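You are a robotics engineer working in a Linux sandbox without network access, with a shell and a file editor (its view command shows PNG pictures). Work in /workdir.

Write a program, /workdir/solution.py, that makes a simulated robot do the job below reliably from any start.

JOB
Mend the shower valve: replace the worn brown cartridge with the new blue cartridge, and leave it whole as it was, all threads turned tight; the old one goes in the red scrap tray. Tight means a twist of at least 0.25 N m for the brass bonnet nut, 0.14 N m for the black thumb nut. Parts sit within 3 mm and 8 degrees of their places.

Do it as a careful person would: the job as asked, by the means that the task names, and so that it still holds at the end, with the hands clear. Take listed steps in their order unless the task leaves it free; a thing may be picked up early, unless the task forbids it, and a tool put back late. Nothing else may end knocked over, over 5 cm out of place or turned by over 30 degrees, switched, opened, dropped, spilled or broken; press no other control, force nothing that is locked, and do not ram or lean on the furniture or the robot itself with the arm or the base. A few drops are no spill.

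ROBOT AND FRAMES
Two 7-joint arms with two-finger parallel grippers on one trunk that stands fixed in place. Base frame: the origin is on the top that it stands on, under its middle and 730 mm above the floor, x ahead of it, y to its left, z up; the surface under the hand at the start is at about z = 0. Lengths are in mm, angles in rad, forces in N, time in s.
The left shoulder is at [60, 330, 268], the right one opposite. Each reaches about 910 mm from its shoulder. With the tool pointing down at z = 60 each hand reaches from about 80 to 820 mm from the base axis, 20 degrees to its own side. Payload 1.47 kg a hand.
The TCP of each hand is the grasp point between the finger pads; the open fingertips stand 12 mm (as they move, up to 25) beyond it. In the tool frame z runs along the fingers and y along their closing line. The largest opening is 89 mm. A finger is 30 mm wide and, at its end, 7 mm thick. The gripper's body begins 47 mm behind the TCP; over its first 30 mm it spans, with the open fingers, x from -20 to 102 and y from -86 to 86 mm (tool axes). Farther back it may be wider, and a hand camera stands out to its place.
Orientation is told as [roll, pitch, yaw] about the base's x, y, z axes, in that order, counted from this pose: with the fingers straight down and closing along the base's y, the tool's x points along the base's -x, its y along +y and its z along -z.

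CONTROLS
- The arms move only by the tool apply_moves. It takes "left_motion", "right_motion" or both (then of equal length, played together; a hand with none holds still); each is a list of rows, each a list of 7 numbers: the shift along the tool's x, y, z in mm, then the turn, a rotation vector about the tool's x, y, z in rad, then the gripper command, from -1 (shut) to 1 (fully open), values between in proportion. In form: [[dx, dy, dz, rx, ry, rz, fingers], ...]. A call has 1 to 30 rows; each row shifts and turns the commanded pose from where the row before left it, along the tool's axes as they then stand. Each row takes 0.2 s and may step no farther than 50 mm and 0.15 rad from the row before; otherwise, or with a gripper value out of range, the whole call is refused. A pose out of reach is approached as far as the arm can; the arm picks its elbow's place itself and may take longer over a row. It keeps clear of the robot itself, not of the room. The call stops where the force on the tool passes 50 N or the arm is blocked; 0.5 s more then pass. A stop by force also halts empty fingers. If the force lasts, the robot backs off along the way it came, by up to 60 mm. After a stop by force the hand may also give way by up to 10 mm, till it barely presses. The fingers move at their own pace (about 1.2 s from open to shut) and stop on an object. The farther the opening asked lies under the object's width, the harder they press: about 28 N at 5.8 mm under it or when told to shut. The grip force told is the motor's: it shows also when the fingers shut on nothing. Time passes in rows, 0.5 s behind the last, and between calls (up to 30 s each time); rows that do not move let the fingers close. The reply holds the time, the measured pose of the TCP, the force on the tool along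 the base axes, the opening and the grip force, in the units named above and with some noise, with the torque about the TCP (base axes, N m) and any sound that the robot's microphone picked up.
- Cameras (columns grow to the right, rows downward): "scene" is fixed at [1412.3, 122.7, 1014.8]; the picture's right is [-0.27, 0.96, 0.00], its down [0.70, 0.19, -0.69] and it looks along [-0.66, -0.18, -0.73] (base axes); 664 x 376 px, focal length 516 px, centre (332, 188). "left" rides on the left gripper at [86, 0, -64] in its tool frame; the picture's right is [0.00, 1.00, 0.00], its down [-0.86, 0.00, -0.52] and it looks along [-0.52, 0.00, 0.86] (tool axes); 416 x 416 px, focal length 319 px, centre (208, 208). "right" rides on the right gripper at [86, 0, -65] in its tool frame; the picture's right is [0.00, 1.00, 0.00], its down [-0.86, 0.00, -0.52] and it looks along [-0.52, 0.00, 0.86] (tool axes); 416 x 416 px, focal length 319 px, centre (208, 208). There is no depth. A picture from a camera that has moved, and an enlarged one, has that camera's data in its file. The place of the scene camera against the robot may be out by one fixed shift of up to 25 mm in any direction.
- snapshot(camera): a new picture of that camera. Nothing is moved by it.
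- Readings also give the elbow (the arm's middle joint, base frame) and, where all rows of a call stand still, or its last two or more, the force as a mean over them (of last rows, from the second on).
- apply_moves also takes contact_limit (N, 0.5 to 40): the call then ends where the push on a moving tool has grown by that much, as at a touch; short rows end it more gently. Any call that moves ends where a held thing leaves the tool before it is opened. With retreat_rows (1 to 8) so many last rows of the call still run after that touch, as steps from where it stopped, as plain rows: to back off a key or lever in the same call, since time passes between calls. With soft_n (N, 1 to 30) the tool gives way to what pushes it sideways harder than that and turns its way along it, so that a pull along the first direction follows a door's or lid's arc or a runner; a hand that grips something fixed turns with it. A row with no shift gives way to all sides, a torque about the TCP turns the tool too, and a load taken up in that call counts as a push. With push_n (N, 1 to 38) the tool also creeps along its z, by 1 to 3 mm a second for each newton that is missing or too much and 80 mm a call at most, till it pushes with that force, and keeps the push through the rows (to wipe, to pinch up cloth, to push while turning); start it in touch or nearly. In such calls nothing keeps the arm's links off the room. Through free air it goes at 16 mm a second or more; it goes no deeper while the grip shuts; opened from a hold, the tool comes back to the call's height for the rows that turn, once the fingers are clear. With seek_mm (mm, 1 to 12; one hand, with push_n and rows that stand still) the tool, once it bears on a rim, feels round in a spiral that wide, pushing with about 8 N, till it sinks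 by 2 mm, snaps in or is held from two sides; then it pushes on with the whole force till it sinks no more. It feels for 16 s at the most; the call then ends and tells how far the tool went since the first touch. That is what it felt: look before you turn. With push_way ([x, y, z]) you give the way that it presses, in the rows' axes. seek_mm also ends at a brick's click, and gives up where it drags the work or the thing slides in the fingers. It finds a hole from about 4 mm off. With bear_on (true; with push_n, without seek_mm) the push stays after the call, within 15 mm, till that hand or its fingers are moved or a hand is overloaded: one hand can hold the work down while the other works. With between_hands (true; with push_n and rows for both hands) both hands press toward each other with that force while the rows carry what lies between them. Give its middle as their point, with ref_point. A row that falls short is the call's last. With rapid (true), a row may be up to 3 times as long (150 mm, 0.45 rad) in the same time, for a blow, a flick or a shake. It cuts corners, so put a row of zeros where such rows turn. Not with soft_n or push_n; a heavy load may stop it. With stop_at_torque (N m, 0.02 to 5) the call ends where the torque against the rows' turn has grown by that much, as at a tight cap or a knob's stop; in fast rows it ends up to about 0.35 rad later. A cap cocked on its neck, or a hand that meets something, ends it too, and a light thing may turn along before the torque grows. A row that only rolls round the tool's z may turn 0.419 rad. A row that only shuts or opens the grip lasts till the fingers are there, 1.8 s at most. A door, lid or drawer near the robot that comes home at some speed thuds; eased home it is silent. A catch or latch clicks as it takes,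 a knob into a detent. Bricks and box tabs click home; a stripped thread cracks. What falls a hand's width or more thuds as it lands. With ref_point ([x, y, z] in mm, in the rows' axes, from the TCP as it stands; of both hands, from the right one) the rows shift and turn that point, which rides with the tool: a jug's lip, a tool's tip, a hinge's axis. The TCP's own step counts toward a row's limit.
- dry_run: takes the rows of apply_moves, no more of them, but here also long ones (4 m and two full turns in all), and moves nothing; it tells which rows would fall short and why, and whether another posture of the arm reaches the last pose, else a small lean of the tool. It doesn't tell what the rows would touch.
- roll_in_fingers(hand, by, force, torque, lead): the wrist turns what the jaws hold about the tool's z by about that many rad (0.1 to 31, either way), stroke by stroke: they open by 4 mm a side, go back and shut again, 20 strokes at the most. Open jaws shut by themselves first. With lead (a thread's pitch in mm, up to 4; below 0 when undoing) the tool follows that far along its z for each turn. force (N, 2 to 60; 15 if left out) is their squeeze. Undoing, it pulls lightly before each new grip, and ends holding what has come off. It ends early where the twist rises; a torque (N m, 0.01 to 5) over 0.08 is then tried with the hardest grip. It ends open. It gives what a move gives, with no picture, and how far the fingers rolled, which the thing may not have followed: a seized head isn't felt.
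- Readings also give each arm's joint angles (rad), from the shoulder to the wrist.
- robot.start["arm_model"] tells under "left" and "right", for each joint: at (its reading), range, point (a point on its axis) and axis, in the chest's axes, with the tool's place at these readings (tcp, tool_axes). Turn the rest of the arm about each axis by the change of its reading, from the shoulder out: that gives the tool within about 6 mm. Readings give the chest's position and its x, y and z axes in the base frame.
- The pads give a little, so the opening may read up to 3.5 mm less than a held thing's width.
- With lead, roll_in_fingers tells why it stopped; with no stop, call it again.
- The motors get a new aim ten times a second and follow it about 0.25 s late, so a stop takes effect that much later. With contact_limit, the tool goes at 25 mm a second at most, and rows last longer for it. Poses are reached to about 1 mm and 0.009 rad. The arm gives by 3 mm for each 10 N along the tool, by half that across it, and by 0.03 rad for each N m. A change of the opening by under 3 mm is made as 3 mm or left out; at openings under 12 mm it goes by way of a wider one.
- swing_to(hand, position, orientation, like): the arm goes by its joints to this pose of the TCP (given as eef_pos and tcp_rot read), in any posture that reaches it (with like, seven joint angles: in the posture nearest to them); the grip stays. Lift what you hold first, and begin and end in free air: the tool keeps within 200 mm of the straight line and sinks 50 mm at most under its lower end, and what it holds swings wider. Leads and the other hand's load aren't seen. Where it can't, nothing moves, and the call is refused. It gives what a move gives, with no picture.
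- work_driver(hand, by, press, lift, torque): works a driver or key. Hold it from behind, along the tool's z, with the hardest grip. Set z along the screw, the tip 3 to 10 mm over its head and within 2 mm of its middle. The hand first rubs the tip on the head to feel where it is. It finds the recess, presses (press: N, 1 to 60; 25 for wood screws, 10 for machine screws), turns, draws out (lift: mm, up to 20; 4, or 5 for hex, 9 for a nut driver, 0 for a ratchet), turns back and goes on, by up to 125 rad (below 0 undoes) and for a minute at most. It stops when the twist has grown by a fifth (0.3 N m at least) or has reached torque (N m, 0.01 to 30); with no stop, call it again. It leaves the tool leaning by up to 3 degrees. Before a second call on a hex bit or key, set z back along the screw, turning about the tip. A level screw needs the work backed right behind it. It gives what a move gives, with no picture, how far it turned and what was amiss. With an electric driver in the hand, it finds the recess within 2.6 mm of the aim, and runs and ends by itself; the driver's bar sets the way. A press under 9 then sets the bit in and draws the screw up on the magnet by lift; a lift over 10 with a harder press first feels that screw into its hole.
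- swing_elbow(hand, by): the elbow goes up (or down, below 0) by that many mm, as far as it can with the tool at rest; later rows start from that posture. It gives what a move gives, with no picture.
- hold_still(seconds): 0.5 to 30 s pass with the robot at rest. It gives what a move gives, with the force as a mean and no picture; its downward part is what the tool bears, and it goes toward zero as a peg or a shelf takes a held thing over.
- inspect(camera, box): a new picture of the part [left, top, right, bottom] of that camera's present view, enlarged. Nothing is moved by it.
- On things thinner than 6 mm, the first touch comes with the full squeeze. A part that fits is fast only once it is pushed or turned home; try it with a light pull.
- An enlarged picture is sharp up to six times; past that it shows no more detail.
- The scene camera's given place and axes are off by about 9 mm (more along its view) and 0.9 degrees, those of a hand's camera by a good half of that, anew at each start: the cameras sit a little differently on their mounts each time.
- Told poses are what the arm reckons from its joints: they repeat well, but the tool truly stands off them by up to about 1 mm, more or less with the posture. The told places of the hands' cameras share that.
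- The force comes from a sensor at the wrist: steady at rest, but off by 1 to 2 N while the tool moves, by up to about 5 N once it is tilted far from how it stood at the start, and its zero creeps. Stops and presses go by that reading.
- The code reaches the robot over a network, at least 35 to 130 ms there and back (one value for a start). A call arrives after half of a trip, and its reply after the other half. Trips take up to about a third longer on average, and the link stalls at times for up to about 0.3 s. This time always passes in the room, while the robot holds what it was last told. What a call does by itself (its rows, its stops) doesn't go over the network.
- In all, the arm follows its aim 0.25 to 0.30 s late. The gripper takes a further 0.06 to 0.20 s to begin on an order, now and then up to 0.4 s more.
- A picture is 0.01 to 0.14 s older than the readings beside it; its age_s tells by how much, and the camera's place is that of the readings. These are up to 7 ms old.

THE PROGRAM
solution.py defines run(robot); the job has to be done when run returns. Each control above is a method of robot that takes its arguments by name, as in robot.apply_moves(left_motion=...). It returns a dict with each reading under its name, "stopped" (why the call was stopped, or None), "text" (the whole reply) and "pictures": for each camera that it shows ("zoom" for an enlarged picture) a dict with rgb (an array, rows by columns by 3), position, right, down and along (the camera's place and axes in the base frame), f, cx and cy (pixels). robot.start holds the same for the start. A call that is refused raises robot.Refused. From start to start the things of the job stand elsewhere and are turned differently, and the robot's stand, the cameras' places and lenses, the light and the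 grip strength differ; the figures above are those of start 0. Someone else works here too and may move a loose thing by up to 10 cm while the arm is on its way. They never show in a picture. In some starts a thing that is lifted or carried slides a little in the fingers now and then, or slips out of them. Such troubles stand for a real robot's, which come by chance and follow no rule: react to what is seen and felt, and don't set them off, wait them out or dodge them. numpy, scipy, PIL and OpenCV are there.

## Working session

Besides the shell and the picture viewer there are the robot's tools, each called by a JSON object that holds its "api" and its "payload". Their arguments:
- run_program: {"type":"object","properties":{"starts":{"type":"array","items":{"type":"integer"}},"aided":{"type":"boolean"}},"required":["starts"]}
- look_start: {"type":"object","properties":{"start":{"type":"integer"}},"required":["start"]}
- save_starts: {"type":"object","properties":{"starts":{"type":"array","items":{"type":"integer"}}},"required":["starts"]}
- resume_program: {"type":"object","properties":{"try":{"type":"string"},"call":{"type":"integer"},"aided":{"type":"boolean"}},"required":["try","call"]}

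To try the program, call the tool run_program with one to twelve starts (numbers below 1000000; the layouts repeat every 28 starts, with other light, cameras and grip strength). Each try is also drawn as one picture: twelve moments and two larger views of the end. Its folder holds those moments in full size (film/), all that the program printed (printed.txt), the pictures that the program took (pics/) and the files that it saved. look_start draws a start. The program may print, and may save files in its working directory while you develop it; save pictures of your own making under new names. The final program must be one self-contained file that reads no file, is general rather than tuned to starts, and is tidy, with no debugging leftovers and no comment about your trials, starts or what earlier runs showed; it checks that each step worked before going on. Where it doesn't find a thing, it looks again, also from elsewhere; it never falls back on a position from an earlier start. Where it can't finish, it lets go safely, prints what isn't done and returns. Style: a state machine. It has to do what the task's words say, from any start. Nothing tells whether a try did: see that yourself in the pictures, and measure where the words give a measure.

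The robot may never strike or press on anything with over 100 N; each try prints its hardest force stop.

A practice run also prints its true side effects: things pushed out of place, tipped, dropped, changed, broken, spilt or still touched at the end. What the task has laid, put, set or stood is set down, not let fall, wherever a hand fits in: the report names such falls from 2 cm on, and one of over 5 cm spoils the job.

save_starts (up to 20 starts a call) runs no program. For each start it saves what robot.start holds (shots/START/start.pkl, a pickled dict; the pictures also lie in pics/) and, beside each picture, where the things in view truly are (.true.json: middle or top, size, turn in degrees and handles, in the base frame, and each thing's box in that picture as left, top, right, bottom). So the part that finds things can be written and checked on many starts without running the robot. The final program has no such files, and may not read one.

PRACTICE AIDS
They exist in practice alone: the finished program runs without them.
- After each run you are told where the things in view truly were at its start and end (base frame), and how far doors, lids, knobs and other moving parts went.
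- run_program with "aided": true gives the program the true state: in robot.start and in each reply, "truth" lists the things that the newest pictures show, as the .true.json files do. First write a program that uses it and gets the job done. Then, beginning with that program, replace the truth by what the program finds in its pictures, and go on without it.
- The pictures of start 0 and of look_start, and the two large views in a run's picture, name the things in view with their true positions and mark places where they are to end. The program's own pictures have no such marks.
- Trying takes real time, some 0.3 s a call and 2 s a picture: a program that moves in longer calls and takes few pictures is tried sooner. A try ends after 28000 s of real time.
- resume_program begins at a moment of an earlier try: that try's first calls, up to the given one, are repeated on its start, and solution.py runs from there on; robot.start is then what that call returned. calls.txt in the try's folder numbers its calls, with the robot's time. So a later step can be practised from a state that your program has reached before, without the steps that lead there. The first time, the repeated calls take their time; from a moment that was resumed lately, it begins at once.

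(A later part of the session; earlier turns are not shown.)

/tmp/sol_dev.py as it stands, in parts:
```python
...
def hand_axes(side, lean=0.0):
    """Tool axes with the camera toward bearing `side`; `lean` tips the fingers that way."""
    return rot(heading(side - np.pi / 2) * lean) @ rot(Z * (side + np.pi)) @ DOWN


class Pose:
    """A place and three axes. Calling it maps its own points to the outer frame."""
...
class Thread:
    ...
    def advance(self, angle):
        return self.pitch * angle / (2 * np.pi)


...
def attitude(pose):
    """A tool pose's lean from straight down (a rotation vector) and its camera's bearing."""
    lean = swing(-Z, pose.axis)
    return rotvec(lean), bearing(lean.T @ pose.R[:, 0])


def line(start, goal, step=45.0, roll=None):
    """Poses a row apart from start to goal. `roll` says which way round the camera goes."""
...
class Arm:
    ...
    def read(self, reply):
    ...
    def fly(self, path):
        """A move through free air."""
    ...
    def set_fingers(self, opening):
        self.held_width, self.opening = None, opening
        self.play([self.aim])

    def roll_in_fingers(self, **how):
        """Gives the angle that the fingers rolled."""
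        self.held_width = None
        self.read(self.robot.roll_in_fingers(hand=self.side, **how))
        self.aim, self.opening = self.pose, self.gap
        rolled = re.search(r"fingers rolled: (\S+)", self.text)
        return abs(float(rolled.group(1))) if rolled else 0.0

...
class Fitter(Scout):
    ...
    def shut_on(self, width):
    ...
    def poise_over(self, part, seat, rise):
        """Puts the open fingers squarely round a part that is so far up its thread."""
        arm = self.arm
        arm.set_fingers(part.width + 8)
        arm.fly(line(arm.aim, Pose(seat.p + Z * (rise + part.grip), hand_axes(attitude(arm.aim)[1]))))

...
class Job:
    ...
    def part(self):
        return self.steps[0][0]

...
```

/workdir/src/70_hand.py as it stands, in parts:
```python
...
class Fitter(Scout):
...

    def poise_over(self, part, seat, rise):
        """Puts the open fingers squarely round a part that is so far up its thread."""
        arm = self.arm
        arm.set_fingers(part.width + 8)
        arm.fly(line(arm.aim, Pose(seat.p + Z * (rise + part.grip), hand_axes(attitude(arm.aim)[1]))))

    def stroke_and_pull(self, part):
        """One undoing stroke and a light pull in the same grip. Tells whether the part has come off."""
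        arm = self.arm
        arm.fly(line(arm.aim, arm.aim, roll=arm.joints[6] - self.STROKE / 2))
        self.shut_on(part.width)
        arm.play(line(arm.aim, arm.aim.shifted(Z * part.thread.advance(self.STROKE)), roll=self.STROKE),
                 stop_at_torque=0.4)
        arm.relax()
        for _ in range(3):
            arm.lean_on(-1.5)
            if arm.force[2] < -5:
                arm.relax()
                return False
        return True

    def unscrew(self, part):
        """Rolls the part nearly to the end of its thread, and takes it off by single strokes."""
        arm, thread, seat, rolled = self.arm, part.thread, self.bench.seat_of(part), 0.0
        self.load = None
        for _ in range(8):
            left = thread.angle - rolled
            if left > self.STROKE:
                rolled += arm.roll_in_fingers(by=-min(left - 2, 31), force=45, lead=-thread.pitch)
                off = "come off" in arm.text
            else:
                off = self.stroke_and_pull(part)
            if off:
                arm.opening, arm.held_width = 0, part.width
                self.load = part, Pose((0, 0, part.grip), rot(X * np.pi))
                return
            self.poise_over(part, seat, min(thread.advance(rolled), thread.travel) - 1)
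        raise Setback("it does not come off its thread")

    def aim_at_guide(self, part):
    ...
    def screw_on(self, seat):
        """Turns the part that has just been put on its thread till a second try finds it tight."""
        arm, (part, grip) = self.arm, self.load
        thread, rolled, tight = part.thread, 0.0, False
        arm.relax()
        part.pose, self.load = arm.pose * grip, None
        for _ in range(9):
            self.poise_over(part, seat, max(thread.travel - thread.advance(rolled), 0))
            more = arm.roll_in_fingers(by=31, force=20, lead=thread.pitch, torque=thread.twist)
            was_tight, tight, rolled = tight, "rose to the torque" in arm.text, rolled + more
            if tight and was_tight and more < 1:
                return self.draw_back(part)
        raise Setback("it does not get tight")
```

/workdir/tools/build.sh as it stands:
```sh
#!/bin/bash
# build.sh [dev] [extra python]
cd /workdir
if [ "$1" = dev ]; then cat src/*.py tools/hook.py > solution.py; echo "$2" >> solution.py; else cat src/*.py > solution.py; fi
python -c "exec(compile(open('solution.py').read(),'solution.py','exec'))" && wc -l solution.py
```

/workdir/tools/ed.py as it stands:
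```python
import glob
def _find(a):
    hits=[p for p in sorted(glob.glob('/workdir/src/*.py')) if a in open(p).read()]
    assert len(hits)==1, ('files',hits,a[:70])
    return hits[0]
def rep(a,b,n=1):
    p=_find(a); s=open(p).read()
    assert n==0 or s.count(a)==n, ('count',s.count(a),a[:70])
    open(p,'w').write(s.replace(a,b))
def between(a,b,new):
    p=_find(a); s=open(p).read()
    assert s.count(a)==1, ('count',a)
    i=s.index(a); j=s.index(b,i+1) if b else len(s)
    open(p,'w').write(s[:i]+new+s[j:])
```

{"api": "resume_program", "payload": {"try": "031_start64", "call": 294}}

```text
start 64: the program ran to its end; ended at 1026 s after 26 calls; force stops 0; side effects: none; picture: runs/034_start64/film.png
truly, at the start (base frame, mm): new blue cartridge middle [557.0, 95.0, 33.0], turned -152.0 degrees; white shower knob middle [594.0, -106.0, 155.0], turned 45.0 degrees; nickel cover plate middle [594.0, -106.0, 127.0], turned 45.0 degrees; black thumb nut middle [552.0, -148.0, 128.0], turned 45.0 degrees; black thumb nut middle [636.0, -64.0, 128.0], turned 45.0 degrees; red scrap tray top [884.0, 28.0, 16.0], turned 45.0 degrees; leaflet middle [393.0, 93.0, 133.0], turned 45.0 degrees; shower valve middle [594.0, -106.0, 74.0], turned 45.0 degrees
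truly, at the end (base frame, mm): new blue cartridge middle [594.0, -107.0, 107.0], turned -170.0 degrees; white shower knob middle [707.0, -214.0, 29.0], turned 75.0 degrees; brass bonnet nut middle [594.0, -107.0, 101.0], turned -44.0 degrees; nickel cover plate middle [509.0, -326.0, 21.0], turned 76.0 degrees; black thumb nut middle [395.0, -184.0, 19.0], turned -15.0 degrees; worn brown cartridge middle [878.0, 50.0, 30.0], turned 106.0 degrees; red scrap tray top [884.0, 28.0, 16.0], turned 45.0 degrees; shower valve middle [594.0, -107.0, 74.0], turned 45.0 degrees; shower valve board middle [629.0, -141.0, 12.0], turned 45.0 degrees; leaflet middle [393.0, 93.0, 133.0], turned 45.0 degrees; red scrap tray middle [884.0, 28.0, 27.0], turned 45.0 degrees; light bulb middle [-14.0, 622.0, 202.0], turned 135.0 degrees; radio tuning knob middle [56.0, 760.0, 206.0], turned to 0.0 degrees (shut 0.0, open 270.0); radio volume knob middle [28.0, 797.0, 206.0], turned to 0.0 degrees (shut 0.0, open 270.0)
truly, parts that move: radio tuning knob turns from 0 (shut) to 270 (open) degrees: 0 at the start, 0 to 0 on the way, 0 at the end; radio volume knob turns from 0 (shut) to 270 (open) degrees: 0 at the start, 0 to 0 on the way, 0 at the end
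before [ 593.9 -108.   126. ] [-0.16  0.56  0.66  1.7  -0.4   1.02 -1.8 ] t: 890.1
after  [ 593.6 -105.7  126.7] [ 0.48  0.47 -0.1   1.71  0.06  0.97  1.92] t: 899.7 fingers rolled: 3.997 | strokes: 2 
before [ 594.  -107.7  126.8] [-0.06  0.52  0.55  1.72 -0.32  0.99 -1.76] t: 907.5
after  [ 593.4 -106.3  126.2] [ 0.51  0.47 -0.13  1.72  0.07  0.96  2.  ] t: 917.1 fingers rolled: 3.997 | strokes: 2 
before [ 594.1 -107.7  124.5] [-0.05  0.52  0.53  1.71 -0.3   0.99 -1.76] t: 925.5
after  [ 593.7 -106.   124.5] [ 0.52  0.47 -0.15  1.72  0.09  0.95  1.99] t: 935.3 fingers rolled: 3.997 | strokes: 2 
before [ 593.7 -107.3  123.7] [-0.04  0.52  0.52  1.72 -0.3   0.98 -1.75] t: 942.9
after  [ 593.7 -106.9  123.6] [ 0.54  0.47 -0.17  1.73  0.09  0.95  2.  ] t: 952.3 fingers rolled: 3.997 | strokes: 2 
before [ 593.4 -106.9  122.9] [-0.03  0.52  0.51  1.71 -0.29  0.98 -1.76] t: 959.9
after  [ 593.2 -107.2  122.6] [ 0.28  0.47  0.14  1.72 -0.08  0.96  0.21] t: 977.3 fingers rolled: 2.74 | strokes: 3 | stopped: the twist at the wrist rose to the torque asked for 
before [ 594.9 -108.4  122.3] [-0.04  0.53  0.51  1.71 -0.3   0.98 -1.86] t: 983.1
after  [ 594.7 -108.3  121.8] [-0.02  0.52  0.49  1.72 -0.29  0.98 -1.76] t: 996.2 fingers rolled: 0.017 | strokes: 2 | stopped: the twist at the wrist rose to the torque asked for 
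before [ 593.7 -107.5  122.1] [-0.06  0.53  0.54  1.72 -0.32  0.98 -1.98] t: 998.5
after  [ 593.  -107.   121.7] [-0.05  0.53  0.53  1.72 -0.31  0.98 -1.93] t: 1011.1 fingers rolled: 0.017 | strokes: 2 | stopped: the twist at the wrist rose to the torque asked for 
before [ 592.9 -107.3  122.2] [-0.06  0.53  0.54  1.72 -0.32  0.98 -2.  ] t: 1013.3
after  [ 593.2 -107.1  122. ] [-0.05  0.53  0.53  1.72 -0.31  0.98 -1.94] t: 1026.2 fingers rolled: 0.0 | strokes: 2 | stopped: the twist at the wrist rose to the torque asked for
```

```bash
cd /workdir && python - <<'E'
exec(open('/workdir/tools/ed.py').read())
rep('''    def poise_over(self, part, seat, rise):
        """Puts the open fingers squarely round a part that is so far up its thread."""
        arm = self.arm
        arm.set_fingers(part.width + 8)
        arm.fly(line(arm.aim, Pose(seat.p + Z * (rise + part.grip), hand_axes(attitude(arm.aim)[1]))))
''','''    def poise_over(self, part, seat, rise, way):
        """Puts the open fingers squarely round a part that is so far up its thread, and winds the wrist back.

        A stroke that way (1 tightens) then ends short of the wrist's stop, where the elbow would swing out.
        """
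        arm = self.arm
        arm.set_fingers(part.width + 8)
        square = Pose(seat.p + Z * (rise + part.grip), hand_axes(attitude(arm.aim)[1]))
        arm.fly(line(arm.aim, square) + line(square, square, roll=arm.joints[6] + way * self.STROKE / 2))
''')
rep('''        arm.fly(line(arm.aim, arm.aim, roll=arm.joints[6] - self.STROKE / 2))
        self.shut_on(part.width)
''','''        self.shut_on(part.width)
''')
rep('''        for _ in range(8):
            left = thread.angle - rolled
            if left > self.STROKE:
                rolled += arm.roll_in_fingers(by=-min(left - 2, 31), force=45, lead=-thread.pitch)
''','''        for _ in range(int(thread.angle / self.STROKE) + 7):
            self.poise_over(part, seat, max(min(thread.advance(rolled), thread.travel) - 1, 0), -1)
            left = thread.angle - rolled
            if left > self.STROKE:
                rolled += arm.roll_in_fingers(by=-min(left - 2, self.STROKE), force=45, lead=-thread.pitch)
''')
rep('''                return
            self.poise_over(part, seat, min(thread.advance(rolled), thread.travel) - 1)
''','''                return
''')
rep('''        for _ in range(9):
            self.poise_over(part, seat, max(thread.travel - thread.advance(rolled), 0))
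            more = arm.roll_in_fingers(by=31, force=20, lead=thread.pitch, torque=thread.twist)
''','''        for _ in range(int(thread.angle / self.STROKE) + 10):
            self.poise_over(part, seat, max(thread.travel - thread.advance(rolled), 0), 1)
            more = arm.roll_in_fingers(by=self.STROKE, force=20, lead=thread.pitch, torque=thread.twist)
''')
rep('''"""Rolls the part nearly to the end of its thread, and takes it off by single strokes."""''',
    '''"""Rolls the part nearly to the end of its thread; from there each stroke ends with a pull."""''')
E
python tools/lint.py; diff -r src_bak_031 src; cat tools/hook.py
```

```text
long 2017 213 print("after ", arm.pose.p, np.round(arm.joints, 2), re.search(r"t: \S+", arm.text).group(
unused ['_', '__add__', '__call__', '__mul__', 'i']
run {'i'}
shadows raised_to {'z'}
shadows at {'r', 'z'}
shadows distance {'r', 'z'}
shadows outline {'r', 'z'}
shadows turned_part {'r', 'z'}
shadows rectangle {'z'}
shadows at_height {'z'}
shadows colour {'r'}
undefined reaches {'SURE_ROLL'}
shadows learn_wood {'r'}
shadows slip_over {'r'}
foreign attrs ['BORDER_REPLICATE', 'CC_STAT_AREA', 'DIST_L2', 'GaussianBlur', 'INTER_LINEAR', 'MORPH_BLACKHAT', 'MORPH_OPEN', 'Refused', 'Rodrigues', 'Sobel', 'T', '__name__', '__new__', 'abs', 'all', 'any', 'append', 'apply_moves', 'arange', 'arccos', 'arctan2', 'argmax', 'argsort', 'array', 'as_euler', 'as_matrix', 'as_rotvec', 'asarray', 'ascontiguousarray', 'astype', 'c_', 'ceil', 'clip', 'concatenate', 'connectedComponentsWithStats', 'convexHull', 'cos', 'cross', 'diag', 'dilate', 'distanceTransform', 'dot', 'dry_run', 'erode', 'error', 'fillConvexPoly', 'float32', 'from_euler', 'from_matrix', 'full', 'geomspace', 'get', 'group', 'hypot', 'index', 'indices', 'inf', 'insert', 'inspect',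 'int32', 'interp', 'linalg', 'linspace', 'log', 'max', 'maximum', 'mean', 'median', 'mgrid', 'min', 'minimum', 'morphologyEx', 'moveaxis', 'ndindex', 'ones', 'outer', 'pi', 'pop', 'ptp', 'pyrDown', 'r_', 'remap', 'replace', 'reshape', 'sign', 'sin', 'snapshot', 'sort', 'split', 'sqrt', 'subtract', 'sum', 'tolist', 'transpose', 'uint8', 'unique', 'vstack', 'where', 'zeros']
diff -r src_bak_031/60_look.py src/60_look.py
202,203c202,203
<         pose = fit(TRAY, pose, views, SLIDE_AND_TURN, 4)
<         if paint.share(pose) < 0.2 or agreement(TRAY, pose, views) < 0.3:
---
>         pose, agreed = best_fit(TRAY, map(pose.shifted, shifts(5, 5)), views, SLIDE_AND_TURN, 4, 0.5)
>         if paint.share(pose) < 0.2 or agreed < 0.25:
diff -r src_bak_031/70_hand.py src/70_hand.py
318,319c318,322
<     def poise_over(self, part, seat, rise):
<         """Puts the open fingers squarely round a part that is so far up its thread."""
---
>     def poise_over(self, part, seat, rise, way):
>         """Puts the open fingers squarely round a part that is so far up its thread, and winds the wrist back.
> 
>         A stroke that way (1 tightens) then ends short of the wrist's stop, where the elbow would swing out.
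>         """
322c325,326
<         arm.fly(line(arm.aim, Pose(seat.p + Z * (rise + part.grip), hand_axes(attitude(arm.aim)[1]))))
---
>         square = Pose(seat.p + Z * (rise + part.grip), hand_axes(attitude(arm.aim)[1]))
>         arm.fly(line(arm.aim, square) + line(square, square, roll=arm.joints[6] + way * self.STROKE / 2))
327d330
<         arm.fly(line(arm.aim, arm.aim, roll=arm.joints[6] - self.STROKE / 2))
340c343
<         """Rolls the part nearly to the end of its thread, and takes it off by single strokes."""
---
>         """Rolls the part nearly to the end of its thread; from there each stroke ends with a pull."""
343c346,347
<         for _ in range(8):
---
>         for _ in range(int(thread.angle / self.STROKE) + 7):
>             self.poise_over(part, seat, max(min(thread.advance(rolled), thread.travel) - 1, 0), -1)
346c350
<                 rolled += arm.roll_in_fingers(by=-min(left - 2, 31), force=45, lead=-thread.pitch)
---
>                 rolled += arm.roll_in_fingers(by=-min(left - 2, self.STROKE), force=45, lead=-thread.pitch)
354d357
<             self.poise_over(part, seat, min(thread.advance(rolled), thread.travel) - 1)
423,425c426,428
<         for _ in range(9):
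<             self.poise_over(part, seat, max(thread.travel - thread.advance(rolled), 0))
<             more = arm.roll_in_fingers(by=31, force=20, lead=thread.pitch, torque=thread.twist)
---
>         for _ in range(int(thread.angle / self.STROKE) + 10):
>             self.poise_over(part, seat, max(thread.travel - thread.advance(rolled), 0), 1)
>             more = arm.roll_in_fingers(by=self.STROKE, force=20, lead=thread.pitch, torque=thread.twist)


# ======== DEV HOOK
import pickle as _pk, time as _tm, functools as _ft, traceback as _tb
np.set_printoptions(precision=2, suppress=True, linewidth=220)
DEV = dict(stop_after=None, drops={}, quiet=False)
_STARTS = {(354, -169, 347): 0, (356, -163, 325): 1, (458, -203, 300): 2, (550, -330, 316): 3, (550, -330, 310): 4, (339, -197, 378): 5, (328, -627, 334): 6, (458, -243, 303): 7, (401, -230, 294): 8, (330, -210, 360): 9, (353, -169, 341): 10, (395, -241, 311): 11, (348, -179, 351): 12, (434, -330, 357): 13, (377, -269, 340): 14, (349, -177, 345): 15, (434, -330, 292): 16, (355, -166, 348): 17, (356, -166, 383): 18, (434, -329, 327): 19, (337, -198, 342): 20, (434, -330, 311): 21, (399, -236, 305): 22, (360, -154, 325): 23, (350, -177, 340): 24, (395, -243, 343): 25, (418, -199, 299): 26, (336, -201, 375): 27}
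class _R:
    def __init__(s, r):
        s.r = r; s.start = r.start; s.Refused = r.Refused; s.n = 0; s.t = 0; s.truth = r.start.get('truth'); s.lean = []
        s.no = _STARTS.get(tuple(round(x) for x in r.start['right_eef_pos'])); s.plan = dict(DEV['drops'].get(s.no, {})); print('start', s.no, s.plan)
    def __getattr__(s, k):
        f = getattr(s.r, k)
        def g(**a):
            job = _G.get('job'); cut = False
            if k == 'apply_moves' and job and job.steps and job.fitter.load and job.fitter.arm.held_width and 'right_motion' in a:
                key = 13 - len(job.steps)
                if key in s.plan:
                    rows = a['right_motion']
                    if s.plan[key] < len(rows):
                        n = s.plan.pop(key); gg = 2 * (job.fitter.arm.gap + 12) / 89 - 1
                        a['right_motion'] = rows[:n] + [r[:6] + [min(gg, 1)] for r in rows[n:n + 2]]; cut = True
                    else: s.plan[key] -= len(rows)
            rep = f(**a); s.n += 1
            if cut:
                rep = dict(f(right_motion=[[0] * 6 + [-1]])); s.n += 1; rep['stopped'] = 'left'; rep['text'] += '\nINJECTED: the held thing left the tool'
            if 'truth' in rep and k in ('snapshot', 'inspect'): s.truth = rep['truth']
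            if 't' in rep: s.t = rep['t']
            if k == 'dry_run':
                if 'short' in rep['text']: print('      dry:', rep['text'][:230])
            elif 'right_eef_pos' in rep:
                ex = [x[:120] for x in rep['text'].split('\n') if not x.startswith(('left_', 'right_', 'chest', 't:')) and 'joints allow' not in x and not x.startswith(('hardest press', 'stops so far'))]
                ex = [x.replace('the force on the tool changed by as much as was asked', 'TOUCH').split('; the commanded')[0].replace('stopped in row ', 'r').replace(' (right hand)', '').replace('stopped: the twist at the wrist rose to the torque asked for', 'TIGHT') for x in ex]
                rows = a.get('right_motion', [])
                F = rep['right_wrist_force']
                if len(rows) == 1 and abs(abs(rows[0][2]) - 2.5) < .3 and not ex:
                    s.lean.append(f"{rep['right_eef_pos'][2]:.1f}:{F[2]:.0f}")
                else:
                    s.flush()
                    print(f"    #{s.n} t{s.t:.0f} {k[:5]}{len(rows)}{'c' if 'contact_limit' in a else ''}", rep['right_eef_pos'], rep['right_tcp_rot'], 'F', F, 'gap', rep['right_finger_gap'], 'J', *[f'{x:.1f}' for x in rep['right_joint angles']], 'E', _elb(rep), *ex)
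            return rep
        return g
    def flush(s):
        if s.lean: print('      lean', ' '.join(s.lean)); s.lean = []
_G = {}
def _elb(rep):
    e = vec(*rep['right_elbow']) - (60, -330, 268); R = Rotation.from_euler('xyz', rep['right_tcp_rot']).as_matrix() @ DOWN
    w = vec(*rep['right_eef_pos']) - 247 * R[:, 2] - (60, -330, 268); n = unit(np.cross(Z, w))
    return f'{e @ n:.0f}/{e[2]:.0f}'
def _fmt(x):
    if isinstance(x, Pose): return f'P{x.p} tilt{np.degrees(x.tilt):.1f}@{np.degrees(bearing(x.axis)):.0f} yaw{np.degrees(bearing(x.R[:,0])):.1f}'
    if isinstance(x, Thing): return x.name
    if isinstance(x, Hold): return f'Hold({x.tool.p} lean{np.degrees(attitude(x.tool)[0])} side{np.degrees(attitude(x.tool)[1]):.0f} w{x.width} o{x.opening} c{x.cost:.2f})'
    if isinstance(x, (tuple, list)): return '(' + ' '.join(map(_fmt, x[:4])) + ')'
    if isinstance(x, float): return f'{x:.2f}'
    if isinstance(x, View): return f'v{getattr(x, "idx", "?")}'
    if callable(x) and hasattr(x, '__name__'): return x.__name__
    if isinstance(x, Shape): return 'S'
    return str(x)
def _trace(cls, names, pre=False):
    for n in names:
        def mk(f, n):
            @_ft.wraps(f)
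            def g(self, *a, **k):
                _G['r'].flush()
                if pre:
                    print(f'== {n} [{self.part.name if self.steps else ""}] call {_G["r"].n} t{_G["r"].t:.0f} wall{_tm.time()-_G["t0"]:.0f}')
                    if _G['r'].t > DEV.get('tmax', 2100): raise SystemExit
                    if DEV['stop_after'] and DEV['stop_after'](self, n): raise SystemExit
                t = _tm.process_time(); r = f(self, *a, **k); _G['r'].flush()
                if not pre: print(f'  {n}', *map(_fmt, [x for x in a if not isinstance(x, list)]), '->', _fmt(r), f'cpu{_tm.process_time()-t:.1f}')
                return r
            return g
        setattr(cls, n, mk(getattr(cls, n), n))
_trace(Job, [n for n in ('survey take_off pick_up turn_upright put_aside park scrap check_tray fit_on check_seat back_off postpone give_up finish').split() if hasattr(Job, n)], True)
_trace(Fitter, 'tray_is_under_hand tray_is_filled stroke_and_pull spot_valve fit_tray examine confirm first_hold plan_turn place_for place_in_tray aim_at_guide'.split())
_bf = best_fit
def best_fit(shape, starts, views, ways, reach, enough=0.75):
    r = _bf(shape, starts, views, ways, reach, enough); print('    fit', _fmt(views), _fmt(r)); return r
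_fm = fit_mount
def fit_mount(shape, pose, views, eye, reach):
    r = _fm(shape, pose, views, eye, reach); print('    mount', _fmt(r), eye.mount.p, f'{agreement(shape, r, views):.2f}'); return r
_mg = Fitter.measure_grip
def _mg2(self):
    r = _mg(self); g = self.load[1]; print('  grip', g.p, 'tilt', np.degrees(g.axis[:2]), 'spin', round(np.degrees(bearing(g.R[:, 0])), 1), r); return r
Fitter.measure_grip = _mg2
_sh = Paintwork.share
def _sh2(self, pose):
    r = _sh(self, pose)
    if self.shape is TRAY: print(f'    tray share {r:.2f}')
    return r
Paintwork.share = _sh2
def _torque(job):
    f = job.fitter; arm = f.arm
    for part in job.bench.nuts:
        hold = f.first_hold(part, f.holds_along(part)); f.grasp(part, hold); f.load = None; out = []
        for k in range(22):
            rep = job.robot.r.apply_moves(right_motion=[[0, 0, 0, 0, 0, -0.02, -1]]); out.append(rep['right_moment'][2])
        print('BREAKAWAY', out); arm.read(rep); arm.aim = arm.pose; arm.set_fingers(40); arm.play(line(arm.aim, arm.aim.shifted(60 * Z)))
_vw = Scout.view
def _vw2(self, point=None, half=None, past_load=True):
    v = _vw(self, point, half, past_load); v.idx = _G['i'] = _G.get('i', -1) + 1
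    cv2.imwrite(f'v{v.idx:03d}.png', v.rgb[:, :, ::-1].astype(np.uint8))
    P = lambda p: None if p is None else (p.p, p.R)
    b = self.bench; things = [b.board, b.valve, b.leaflet, b.tray, *b.parts]
    _pk.dump(dict(f=v.f, cx=v.centre[0] + .5, cy=v.centre[1] + .5, tool=P(v.tool), gap=v.gap, mount=P(self.eye.mount), wood=self.eye.wood, front=self.front,
                  load=self.load and (b.parts.index(self.load[0]), P(self.load[1])), past=past_load, poses=[P(t.pose) for t in things], seated=[p.seated for p in b.parts],
                  truth=_G['r'].truth), open(f'v{v.idx:03d}.pkl', 'wb'))
    if _G['r'].truth and not DEV['quiet']:
        print(f'    v{v.idx} T', '; '.join(f"{t['name'].split()[-2][:5]}{t['name'].split()[-1][:3]} {t.get('centre', t.get('top'))} {t.get('tilt', '')}" for t in _G['r'].truth if ' ' in t['name'] and 'board' not in t['name']).replace('.0', ''))
    return v
Scout.view = _vw2
_pl = Guesser.places
def _pl2(self, centre, reach):
    t = _tm.process_time(); r = _pl(self, centre, reach); print('  places', *[np.round(p) for p in r[:5]], len(r), f'cpu{_tm.process_time()-t:.1f}'); return r
Guesser.places = _pl2
_rif = Arm.roll_in_fingers
def _rif2(self, **how):
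    if not DEV.get('fast') or how['by'] > 0: return _rif(self, **how)
    left = -how['by']; done = 0; self.held_width = None; wide = self.gap + (8 if self.opening == 0 else 0)
    def turn(a, dz):
        n = int(np.ceil(abs(a) / 0.4)); return [Pose(self.aim.p + Z * dz * k / n, rot(Z * a * k / n) @ self.aim.R) for k in range(1, n + 1)]
    while left > 0.3:
        a = min(5.4, left); self.set_fingers(wide); self.play(turn(self.joints[6] - 2.7 + 1e-3, 0)); self.set_fingers(0); self.relax()
        self.play(turn(a, -how['lead'] * a / 2 / np.pi)); self.relax(); left -= a; done += a
    self.set_fingers(wide); return done
Arm.roll_in_fingers = _rif2
def _gym(job, name):
    r = _G['r']; f = job.fitter; plan = DEV['gym'].get(r.no)
    if not plan or not f.load or job.part is not _G['gympart']: return
    if 'rng' not in _G: _G['rng'] = np.random.default_rng(DEV.get('seed', 0) * 100 + r.no); _G['left'] = plan[1]
    else: print(f'GYM recovered t{r.t:.0f} setbacks {job.setbacks} turns {job.turns}')
    if _G['left'] == 0: raise SystemExit
    _G['left'] -= 1; rng = _G['rng']; job.setbacks = job.turns = 0; f.failed.clear(); part, grip = f.load; valve = job.bench.valve.pose
    for _ in range(200):
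        kind = rng.choice(list(plan[2]) if len(plan) > 2 else ['e', 'b', 'c', 'l'])
        top = (158 if job.bench.old.seated or job.bench.new.seated else 140) + 3
        lean = 0
        if kind == 'c': foot = valve((part.seat[0] + rng.normal() * 10, rng.normal() * 10, top))
        elif kind == 'e': foot = valve((-rng.uniform(60, 130), rng.uniform(-30, 60), top))
        elif kind == 'b': foot = valve((-rng.uniform(130, 260), rng.uniform(-60, 70), rng.uniform(60, 170)))
        else: foot = valve((-rng.uniform(150, 280), rng.uniform(-90, 40), rng.uniform(50, 90))); lean = rng.uniform(0.7, 1.05)
        R = hand_axes(rng.uniform(-3.1, 3.1) if lean else f.front, lean); tool = Pose(foot - R @ grip.p, R)
        if f.arm.reaches(tool) and norm(flat(tool((0, 0, -247)) - f.arm.shoulder)) > 300 and job.bench.room(tool, 70, f.load) > 2 and job.bench.headroom(tool, 70) > 5 and f.arm.could_follow(f.route(tool)): break
    f.travel(tool); print(f'GYM drop {part.name} kind {kind} at', np.round(foot), f'lean {lean:.2f} t{r.t:.0f}')
    f.arm.set_fingers(f.arm.gap + 14); f.arm.play([f.arm.aim] * 3)
    raise Dropped('gym')
for _n in ('park', 'scrap', 'fit_on'):
    def _mk(f, n):
        @_ft.wraps(f)
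        def g(self):
            if 'gym' in DEV: _gym(self, n)
            return f(self)
        return g
    setattr(Job, _n, _mk(getattr(Job, _n), _n))
def run(robot):
    _G.clear(); _G['r'] = r = _R(robot); _G['t0'] = _tm.time()
    try:
        _G['job'] = job = Job(r)
        if 'setup' in DEV: DEV['setup'](job)
        if 'gym' in DEV and r.no in DEV['gym']:
            k = DEV['gym'][r.no][0]; _G['gympart'] = job.steps[k][0]
            if k == 6: job.steps = [(job.bench.new, job.park)]
        job.run()
        if 'after' in DEV and not job.steps: DEV['after'](job)
    except SystemExit: pass
    except Exception: print(_tb.format_exc())
    r.flush(); print('.' * 2100); print('END calls', r.n, 't', r.t, 'wall', round(_tm.time() - _G['t0']), 'cpu', round(_tm.process_time()))
```

```bash
cd /workdir && tools/build.sh && python tools/lint.py | grep -v "^shadows\|^foreign"; tools/build.sh dev "DEV.update(tmax=2900, quiet=True)"
```

```text
2003 solution.py
unused ['_', '__add__', '__call__', '__mul__']
undefined reaches {'SURE_ROLL'}
2172 solution.py
```

{"api": "run_program", "payload": {"starts": [58,59,61,62,65,67,68,70,71,72,73,74]}}

```text
start 58: the program ran to its end; ended at 1434 s after 535 calls; force stops 0; side effects: none; picture: runs/035_start58/film.png
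truly, at the start (base frame, mm): new blue cartridge middle [462.0, -19.0, 60.0], turned -159.0 degrees; white shower knob middle [523.0, -106.0, 155.0], turned 45.0 degrees; nickel cover plate middle [523.0, -106.0, 127.0], turned 45.0 degrees; black thumb nut middle [481.0, -148.0, 128.0], turned 45.0 degrees; black thumb nut middle [566.0, -64.0, 128.0], turned 45.0 degrees; red scrap tray top [708.0, 125.0, 16.0], turned 133.0 degrees; leaflet middle [342.0, 78.0, 133.0], turned 45.0 degrees; shower valve middle [523.0, -106.0, 74.0], turned 45.0 degrees; shower valve board middle [559.0, -141.0, 12.0], turned 45.0 degrees
truly, at the end (base frame, mm): new blue cartridge middle [524.0, -106.0, 107.0], turned -158.0 degrees; white shower knob middle [524.0, -106.0, 155.0], turned 45.0 degrees; nickel cover plate middle [524.0, -106.0, 127.0], turned 45.0 degrees; black thumb nut middle [481.0, -149.0, 128.0], turned -4.0 degrees; black thumb nut middle [566.0, -64.0, 128.0], turned -46.0 degrees; worn brown cartridge middle [712.0, 127.0, 30.0], turned -177.0 degrees; red scrap tray top [708.0, 125.0, 16.0], turned 133.0 degrees; red scrap tray middle [708.0, 125.0, 27.0], turned 133.0 degrees; shower valve middle [524.0, -106.0, 74.0], turned 45.0 degrees; shower valve board middle [559.0, -141.0, 12.0], turned 45.0 degrees; leaflet middle [342.0, 78.0, 133.0], turned 45.0 degrees
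0.0 1.1 1.8 E -7/207
    fit (v50) (P[704.4  125.87  12.  ] tilt0.0@0 yaw132.7 0.48)
    tray share 0.48
  fit_tray [703.82 125.79  27.  ] -> True cpu0.9
  tray_is_filled -> True cpu1.0
== finish [] call 534 t1432 wall3226
    #535 t1434 apply4 [682.6, -5.7, 328.9] [-0.248, -0.089, 1.843] F [-1.1, -0.2, -1.4] gap 0.0 J 0.4 0.7 0.1 0.9 -0.0 1.3 1.8 E -4/196
.........................................................................................................................................................................................................................................................................................................................................................................................................................................................................................................................................................................................................................................................................................................................................................................................................................................................................................................................................................................................................................................................................................................................................................................................................................................................................................................................................................................................................................................................................................................................................................................................................................................................................................................................................................................................................................................................................................................................................................................................................................................................................................................................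...........................................................
END calls 535 t 1434.0 wall 3229 cpu 34

start 59: the program ran to its end; ended at 1529 s after 553 calls; force stops 0; side effects: none; picture: runs/035_start59/film.png
truly, at the start (base frame, mm): new blue cartridge middle [519.0, 232.0, 60.0], turned 153.0 degrees; white shower knob middle [453.0, 35.0, 155.0], turned 45.0 degrees; nickel cover plate middle [453.0, 35.0, 127.0], turned 45.0 degrees; black thumb nut middle [410.0, -7.0, 128.0], turned 45.0 degrees; black thumb nut middle [495.0, 78.0, 128.0], turned 45.0 degrees; red scrap tray top [623.0, 272.0, 16.0], turned -58.0 degrees; leaflet middle [227.0, 259.0, 133.0], turned 50.0 degrees; shower valve middle [453.0, 35.0, 74.0], turned 45.0 degrees; shower valve board middle [488.0, 0.0, 12.0], turned 45.0 degrees
truly, at the end (base frame, mm): new blue cartridge middle [453.0, 36.0, 107.0], turned 93.0 degrees; white shower knob middle [453.0, 36.0, 155.0], turned 46.0 degrees; nickel cover plate middle [452.0, 36.0, 127.0], turned 45.0 degrees; black thumb nut middle [410.0, -6.0, 128.0], turned -48.0 degrees; black thumb nut middle [495.0, 78.0, 128.0], turned -45.0 degrees; worn brown cartridge middle [608.0, 278.0, 30.0], turned -167.0 degrees; red scrap tray top [623.0, 272.0, 16.0], turned -58.0 degrees; shower valve middle [452.0, 36.0, 74.0], turned 45.0 degrees; red scrap tray middle [623.0, 272.0, 27.0], turned -58.0 degrees; shower valve board middle [488.0, 0.0, 12.0], turned 45.0 degrees; leaflet middle [227.0, 259.0, 133.0], turned 50.0 degrees
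.0 1.1 2.0 E -7/197
    fit (v51) (P[619.31 275.63  12.  ] tilt0.0@0 yaw122.1 0.42)
    tray share 0.56
  fit_tray [621.09 272.89  27.  ] -> True cpu0.8
  tray_is_filled -> True cpu0.8
== finish [] call 552 t1526 wall3457
    #553 t1529 apply4 [607.4, 122.5, 329.4] [-0.223, -0.136, 1.853] F [-0.9, -0.3, -0.5] gap 0.0 J 0.6 0.7 0.1 0.8 -0.0 1.4 2.0 E -4/179
.........................................................................................................................................................................................................................................................................................................................................................................................................................................................................................................................................................................................................................................................................................................................................................................................................................................................................................................................................................................................................................................................................................................................................................................................................................................................................................................................................................................................................................................................................................................................................................................................................................................................................................................................................................................................................................................................................................................................................................................................................................................................................................................................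...........................................................
END calls 553 t 1528.8 wall 3460 cpu 37

start 61: the program ran to its end; ended at 1481 s after 546 calls; force stops 0; side effects: none; picture: runs/035_start61/film.png
truly, at the start (base frame, mm): new blue cartridge middle [592.0, 84.0, 60.0], turned -175.0 degrees; white shower knob middle [523.0, -106.0, 155.0], turned 45.0 degrees; nickel cover plate middle [523.0, -106.0, 127.0], turned 45.0 degrees; black thumb nut middle [481.0, -148.0, 128.0], turned 45.0 degrees; black thumb nut middle [566.0, -64.0, 128.0], turned 45.0 degrees; red scrap tray top [709.0, 27.0, 16.0], turned -21.0 degrees; leaflet middle [337.0, 84.0, 133.0], turned 46.0 degrees; shower valve middle [523.0, -106.0, 74.0], turned 45.0 degrees; shower valve board middle [559.0, -141.0, 12.0], turned 45.0 degrees
truly, at the end (base frame, mm): new blue cartridge middle [524.0, -106.0, 107.0], turned -176.0 degrees; white shower knob middle [524.0, -106.0, 155.0], turned 46.0 degrees; nickel cover plate middle [524.0, -106.0, 127.0], turned 45.0 degrees; black thumb nut middle [482.0, -149.0, 128.0], turned 0.0 degrees; black thumb nut middle [566.0, -64.0, 128.0], turned -47.0 degrees; worn brown cartridge middle [713.0, 4.0, 30.0], turned 53.0 degrees; red scrap tray top [709.0, 27.0, 16.0], turned -21.0 degrees; red scrap tray middle [709.0, 27.0, 27.0], turned -21.0 degrees; shower valve middle [524.0, -106.0, 74.0], turned 45.0 degrees; shower valve board middle [559.0, -141.0, 12.0], turned 45.0 degrees
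-0.1 1.1 1.2 E -11/206
    fit (v51) (P[707.37  24.95  12.  ] tilt0.0@0 yaw-21.4 0.48)
    tray share 0.48
  fit_tray [707.87  24.74  27.  ] -> True cpu0.9
  tray_is_filled -> True cpu0.9
== finish [] call 545 t1478 wall3338
    #546 t1481 apply3 [716.3, -81.4, 330.8] [-0.255, 0.073, 2.335] F [0.6, -1.0, 0.6] gap 0.0 J 0.3 0.7 0.1 0.9 -0.1 1.3 1.2 E -8/196
.........................................................................................................................................................................................................................................................................................................................................................................................................................................................................................................................................................................................................................................................................................................................................................................................................................................................................................................................................................................................................................................................................................................................................................................................................................................................................................................................................................................................................................................................................................................................................................................................................................................................................................................................................................................................................................................................................................................................................................................................................................................................................................................................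...........................................................
END calls 546 t 1480.6 wall 3341 cpu 34

start 62: the program ran to its end; ended at 1551 s after 569 calls; force stops 0; side effects: none; picture: runs/035_start62/film.png
truly, at the start (base frame, mm): new blue cartridge middle [650.0, 97.0, 60.0], turned 46.0 degrees; white shower knob middle [594.0, -106.0, 155.0], turned 45.0 degrees; brass bonnet nut middle [594.0, -106.0, 101.0], turned 45.0 degrees; nickel cover plate middle [594.0, -106.0, 127.0], turned 45.0 degrees; black thumb nut middle [552.0, -148.0, 128.0], turned 45.0 degrees; black thumb nut middle [636.0, -64.0, 128.0], turned 45.0 degrees; red scrap tray top [884.0, 28.0, 16.0], turned 45.0 degrees; leaflet middle [400.0, 93.0, 133.0], turned 47.0 degrees; shower valve middle [594.0, -106.0, 74.0], turned 45.0 degrees; shower valve board middle [629.0, -141.0, 12.0], turned 45.0 degrees
truly, at the end (base frame, mm): new blue cartridge middle [594.0, -106.0, 107.0], turned 81.0 degrees; white shower knob middle [595.0, -106.0, 155.0], turned 44.0 degrees; brass bonnet nut middle [594.0, -106.0, 101.0], turned -61.0 degrees; nickel cover plate middle [594.0, -106.0, 127.0], turned 45.0 degrees; black thumb nut middle [552.0, -148.0, 128.0], turned 2.0 degrees; black thumb nut middle [637.0, -64.0, 128.0], turned -46.0 degrees; worn brown cartridge middle [857.0, 16.0, 38.0], turned 83.0 degrees; red scrap tray top [884.0, 28.0, 16.0], turned 45.0 degrees; red scrap tray middle [884.0, 28.0, 27.0], turned 45.0 degrees; shower valve middle [594.0, -106.0, 74.0], turned 45.0 degrees; shower valve board middle [629.0, -141.0, 12.0], turned 45.0 degrees; light bulb middle [-14.0, 622.0, 202.0], turned 135.0 degrees
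 1.2 0.2 0.7 1.5 E 7/189
    fit (v52) (P[887.61  28.95  12.  ] tilt0.0@0 yaw44.7 0.52)
    tray share 0.41
  fit_tray [886.79  28.25  27.  ] -> True cpu0.1
  tray_is_filled -> True cpu0.1
== finish [] call 568 t1549 wall3495
    #569 t1550 apply4 [793.9, -110.7, 330.0] [-0.52, -0.08, 1.848] F [0.4, 0.7, -0.1] gap 0.0 J 0.3 0.7 -0.1 0.9 0.1 1.0 1.5 E 6/189
.........................................................................................................................................................................................................................................................................................................................................................................................................................................................................................................................................................................................................................................................................................................................................................................................................................................................................................................................................................................................................................................................................................................................................................................................................................................................................................................................................................................................................................................................................................................................................................................................................................................................................................................................................................................................................................................................................................................................................................................................................................................................................................................................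...........................................................
END calls 569 t 1550.5 wall 3497 cpu 38

start 65: the program ran to its end; ended at 1479 s after 561 calls; force stops 0; side effects: none; picture: runs/035_start65/film.png
truly, at the start (base frame, mm): new blue cartridge middle [650.0, 70.0, 60.0], turned -47.0 degrees; white shower knob middle [594.0, -106.0, 155.0], turned 45.0 degrees; nickel cover plate middle [594.0, -106.0, 127.0], turned 45.0 degrees; black thumb nut middle [552.0, -148.0, 128.0], turned 45.0 degrees; black thumb nut middle [636.0, -64.0, 128.0], turned 45.0 degrees; red scrap tray top [884.0, 28.0, 16.0], turned 45.0 degrees; leaflet middle [383.0, 108.0, 133.0], turned 41.0 degrees; shower valve middle [594.0, -106.0, 74.0], turned 45.0 degrees; shower valve board middle [629.0, -141.0, 12.0], turned 45.0 degrees
truly, at the end (base frame, mm): new blue cartridge middle [594.0, -106.0, 107.0], turned -48.0 degrees; white shower knob middle [594.0, -106.0, 156.0], turned 46.0 degrees; nickel cover plate middle [594.0, -106.0, 127.0], turned 45.0 degrees; black thumb nut middle [552.0, -148.0, 128.0], turned -5.0 degrees; black thumb nut middle [637.0, -64.0, 128.0], turned -46.0 degrees; worn brown cartridge middle [880.0, 24.0, 30.0], turned 97.0 degrees; red scrap tray top [884.0, 28.0, 16.0], turned 45.0 degrees; red scrap tray middle [884.0, 28.0, 27.0], turned 45.0 degrees; shower valve middle [594.0, -106.0, 74.0], turned 45.0 degrees; shower valve board middle [630.0, -141.0, 12.0], turned 45.0 degrees; light bulb middle [-14.0, 622.0, 202.0], turned 135.0 degrees
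1.2 0.2 0.7 1.5 E 8/183
    fit (v51) (P[888.52  30.71  12.  ] tilt0.0@0 yaw45.1 0.47)
    tray share 0.39
  fit_tray [888.3   30.52  27.  ] -> True cpu0.8
  tray_is_filled -> True cpu0.8
== finish [] call 560 t1476 wall3352
    #561 t1479 apply5 [801.0, -118.6, 331.2] [-0.524, -0.071, 1.862] F [1.0, 0.4, 0.2] gap 0.0 J 0.3 0.7 -0.1 0.9 0.2 1.0 1.5 E 7/183
.........................................................................................................................................................................................................................................................................................................................................................................................................................................................................................................................................................................................................................................................................................................................................................................................................................................................................................................................................................................................................................................................................................................................................................................................................................................................................................................................................................................................................................................................................................................................................................................................................................................................................................................................................................................................................................................................................................................................................................................................................................................................................................................................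...........................................................
END calls 561 t 1479.1 wall 3356 cpu 43

start 67: the program ran to its end; ended at 1566 s after 564 calls; force stops 0; side effects: none; picture: runs/035_start67/film.png
truly, at the start (base frame, mm): new blue cartridge middle [566.0, 63.0, 60.0], turned -51.0 degrees; white shower knob middle [523.0, -106.0, 155.0], turned 45.0 degrees; nickel cover plate middle [523.0, -106.0, 127.0], turned 45.0 degrees; black thumb nut middle [481.0, -148.0, 128.0], turned 45.0 degrees; black thumb nut middle [566.0, -64.0, 128.0], turned 45.0 degrees; red scrap tray top [813.0, 28.0, 16.0], turned 45.0 degrees; leaflet middle [349.0, 71.0, 133.0], turned 47.0 degrees; shower valve middle [523.0, -106.0, 74.0], turned 45.0 degrees
truly, at the end (base frame, mm): new blue cartridge middle [524.0, -106.0, 107.0], turned -51.0 degrees; white shower knob middle [524.0, -106.0, 156.0], turned 143.0 degrees; nickel cover plate middle [524.0, -106.0, 127.0], turned 45.0 degrees; black thumb nut middle [481.0, -148.0, 128.0], turned -47.0 degrees; black thumb nut middle [566.0, -63.0, 128.0], turned -35.0 degrees; worn brown cartridge middle [823.0, 38.0, 30.0], turned 167.0 degrees; red scrap tray top [813.0, 28.0, 16.0], turned 45.0 degrees; red scrap tray middle [813.0, 28.0, 27.0], turned 45.0 degrees; shower valve middle [524.0, -106.0, 74.0], turned 45.0 degrees; shower valve board middle [559.0, -141.0, 12.0], turned 45.0 degrees
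.0 0.7 1.1 E -12/203
    fit (v61) (P[816.17  29.11  12.  ] tilt0.0@0 yaw45.1 0.47)
    tray share 0.41
  fit_tray [815.94  29.02  27.  ] -> True cpu0.8
  tray_is_filled -> True cpu0.9
== finish [] call 563 t1563 wall3508
    #564 t1566 apply4 [775.0, -91.4, 328.3] [-0.499, 0.169, 2.314] F [-0.2, -0.6, -0.6] gap 0.0 J 0.2 0.6 0.1 1.1 -0.0 0.9 1.1 E -10/205
.........................................................................................................................................................................................................................................................................................................................................................................................................................................................................................................................................................................................................................................................................................................................................................................................................................................................................................................................................................................................................................................................................................................................................................................................................................................................................................................................................................................................................................................................................................................................................................................................................................................................................................................................................................................................................................................................................................................................................................................................................................................................................................................................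...........................................................
END calls 564 t 1565.7 wall 3511 cpu 68

start 68: the program ran to its end; ended at 1584 s after 569 calls; force stops 0; side effects: none; picture: runs/035_start68/film.png
truly, at the start (base frame, mm): new blue cartridge middle [583.0, 45.0, 60.0], turned 25.0 degrees; white shower knob middle [523.0, -106.0, 155.0], turned 45.0 degrees; nickel cover plate middle [523.0, -106.0, 127.0], turned 45.0 degrees; black thumb nut middle [481.0, -148.0, 128.0], turned 45.0 degrees; black thumb nut middle [566.0, -64.0, 128.0], turned 45.0 degrees; red scrap tray top [813.0, 28.0, 16.0], turned 45.0 degrees; leaflet middle [328.0, 91.0, 133.0], turned 44.0 degrees; shower valve middle [523.0, -106.0, 74.0], turned 45.0 degrees; shower valve board middle [559.0, -141.0, 12.0], turned 45.0 degrees
truly, at the end (base frame, mm): new blue cartridge middle [523.0, -106.0, 107.0], turned 25.0 degrees; white shower knob middle [523.0, -106.0, 155.0], turned 46.0 degrees; nickel cover plate middle [523.0, -106.0, 127.0], turned 45.0 degrees; black thumb nut middle [481.0, -148.0, 128.0], turned -52.0 degrees; black thumb nut middle [566.0, -64.0, 128.0], turned -47.0 degrees; worn brown cartridge middle [803.0, 34.0, 30.0], turned 167.0 degrees; red scrap tray top [813.0, 28.0, 16.0], turned 45.0 degrees; red scrap tray middle [813.0, 28.0, 27.0], turned 45.0 degrees; shower valve middle [523.0, -106.0, 74.0], turned 45.0 degrees; shower valve board middle [559.0, -141.0, 12.0], turned 45.0 degrees
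.3 0.0 0.7 1.1 E -8/207
    fit (v57) (P[811.99  24.97  12.  ] tilt0.0@0 yaw44.8 0.57)
    tray share 0.43
  fit_tray [813.44  24.95  27.  ] -> True cpu0.3
  tray_is_filled -> True cpu0.3
== finish [] call 568 t1582 wall3508
    #569 t1584 apply3 [772.1, -95.3, 330.5] [-0.501, 0.169, 2.313] F [-0.2, -0.3, 0.9] gap 0.0 J 0.2 0.6 0.1 1.1 0.0 0.9 1.1 E -6/210
.........................................................................................................................................................................................................................................................................................................................................................................................................................................................................................................................................................................................................................................................................................................................................................................................................................................................................................................................................................................................................................................................................................................................................................................................................................................................................................................................................................................................................................................................................................................................................................................................................................................................................................................................................................................................................................................................................................................................................................................................................................................................................................................................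...........................................................
END calls 569 t 1584.0 wall 3510 cpu 55

start 70: the program ran to its end; ended at 1498 s after 533 calls; force stops 0; side effects: none; picture: runs/035_start70/film.png
truly, at the start (base frame, mm): new blue cartridge middle [523.0, 33.0, 60.0], turned 147.0 degrees; white shower knob middle [523.0, -106.0, 155.0], turned 45.0 degrees; nickel cover plate middle [523.0, -106.0, 127.0], turned 45.0 degrees; black thumb nut middle [481.0, -148.0, 128.0], turned 45.0 degrees; black thumb nut middle [566.0, -64.0, 128.0], turned 45.0 degrees; red scrap tray top [813.0, 28.0, 16.0], turned 45.0 degrees; leaflet middle [340.0, 77.0, 133.0], turned 45.0 degrees; shower valve middle [523.0, -106.0, 74.0], turned 45.0 degrees; shower valve board middle [559.0, -141.0, 12.0], turned 45.0 degrees
truly, at the end (base frame, mm): new blue cartridge middle [524.0, -106.0, 107.0], turned 117.0 degrees; white shower knob middle [525.0, -105.0, 155.0], turned 45.0 degrees; nickel cover plate middle [524.0, -106.0, 127.0], turned 45.0 degrees; black thumb nut middle [482.0, -148.0, 128.0], turned -3.0 degrees; black thumb nut middle [567.0, -63.0, 128.0], turned -37.0 degrees; worn brown cartridge middle [822.0, 37.0, 30.0], turned 164.0 degrees; red scrap tray top [813.0, 28.0, 16.0], turned 45.0 degrees; red scrap tray middle [813.0, 28.0, 27.0], turned 45.0 degrees; shower valve middle [524.0, -106.0, 74.0], turned 45.0 degrees; shower valve board middle [559.0, -141.0, 12.0], turned 45.0 degrees
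 0.0 0.7 1.1 E -10/208
    fit (v50) (P[815.29  28.15  12.  ] tilt0.0@0 yaw45.4 0.47)
    tray share 0.45
  fit_tray [814.55  27.18  27.  ] -> True cpu0.8
  tray_is_filled -> True cpu0.8
== finish [] call 532 t1496 wall3350
    #533 t1498 apply4 [769.1, -90.9, 328.8] [-0.499, 0.169, 2.316] F [-0.3, -0.4, -0.8] gap 0.0 J 0.2 0.6 0.1 1.1 0.0 0.9 1.1 E -8/211
.........................................................................................................................................................................................................................................................................................................................................................................................................................................................................................................................................................................................................................................................................................................................................................................................................................................................................................................................................................................................................................................................................................................................................................................................................................................................................................................................................................................................................................................................................................................................................................................................................................................................................................................................................................................................................................................................................................................................................................................................................................................................................................................................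...........................................................
END calls 533 t 1498.1 wall 3353 cpu 35

start 71: the program ran to its end; ended at 1575 s after 568 calls; force stops 0; side effects: none; picture: runs/035_start71/film.png
truly, at the start (base frame, mm): new blue cartridge middle [561.0, 97.0, 60.0], turned -95.0 degrees; white shower knob middle [523.0, -106.0, 155.0], turned 45.0 degrees; nickel cover plate middle [523.0, -106.0, 127.0], turned 45.0 degrees; black thumb nut middle [481.0, -148.0, 128.0], turned 45.0 degrees; black thumb nut middle [566.0, -64.0, 128.0], turned 45.0 degrees; red scrap tray top [813.0, 28.0, 16.0], turned 45.0 degrees; leaflet middle [340.0, 77.0, 133.0], turned 45.0 degrees; shower valve middle [523.0, -106.0, 74.0], turned 45.0 degrees; shower valve board middle [559.0, -141.0, 12.0], turned 45.0 degrees
truly, at the end (base frame, mm): new blue cartridge middle [524.0, -106.0, 107.0], turned -95.0 degrees; white shower knob middle [524.0, -106.0, 155.0], turned -17.0 degrees; nickel cover plate middle [523.0, -106.0, 127.0], turned 45.0 degrees; black thumb nut middle [566.0, -63.0, 128.0], turned -46.0 degrees; worn brown cartridge middle [819.0, 24.0, 30.0], turned 165.0 degrees; red scrap tray top [813.0, 28.0, 16.0], turned 45.0 degrees; red scrap tray middle [813.0, 28.0, 27.0], turned 45.0 degrees; shower valve middle [523.0, -106.0, 74.0], turned 45.0 degrees; shower valve board middle [559.0, -141.0, 12.0], turned 45.0 degrees
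-0.1 0.7 1.2 E -28/210
    fit (v61) (P[816.77  30.13  12.  ] tilt0.0@0 yaw45.1 0.50)
    tray share 0.46
  fit_tray [816.26  30.73  27.  ] -> True cpu0.7
  tray_is_filled -> True cpu0.7
== finish [] call 567 t1573 wall3478
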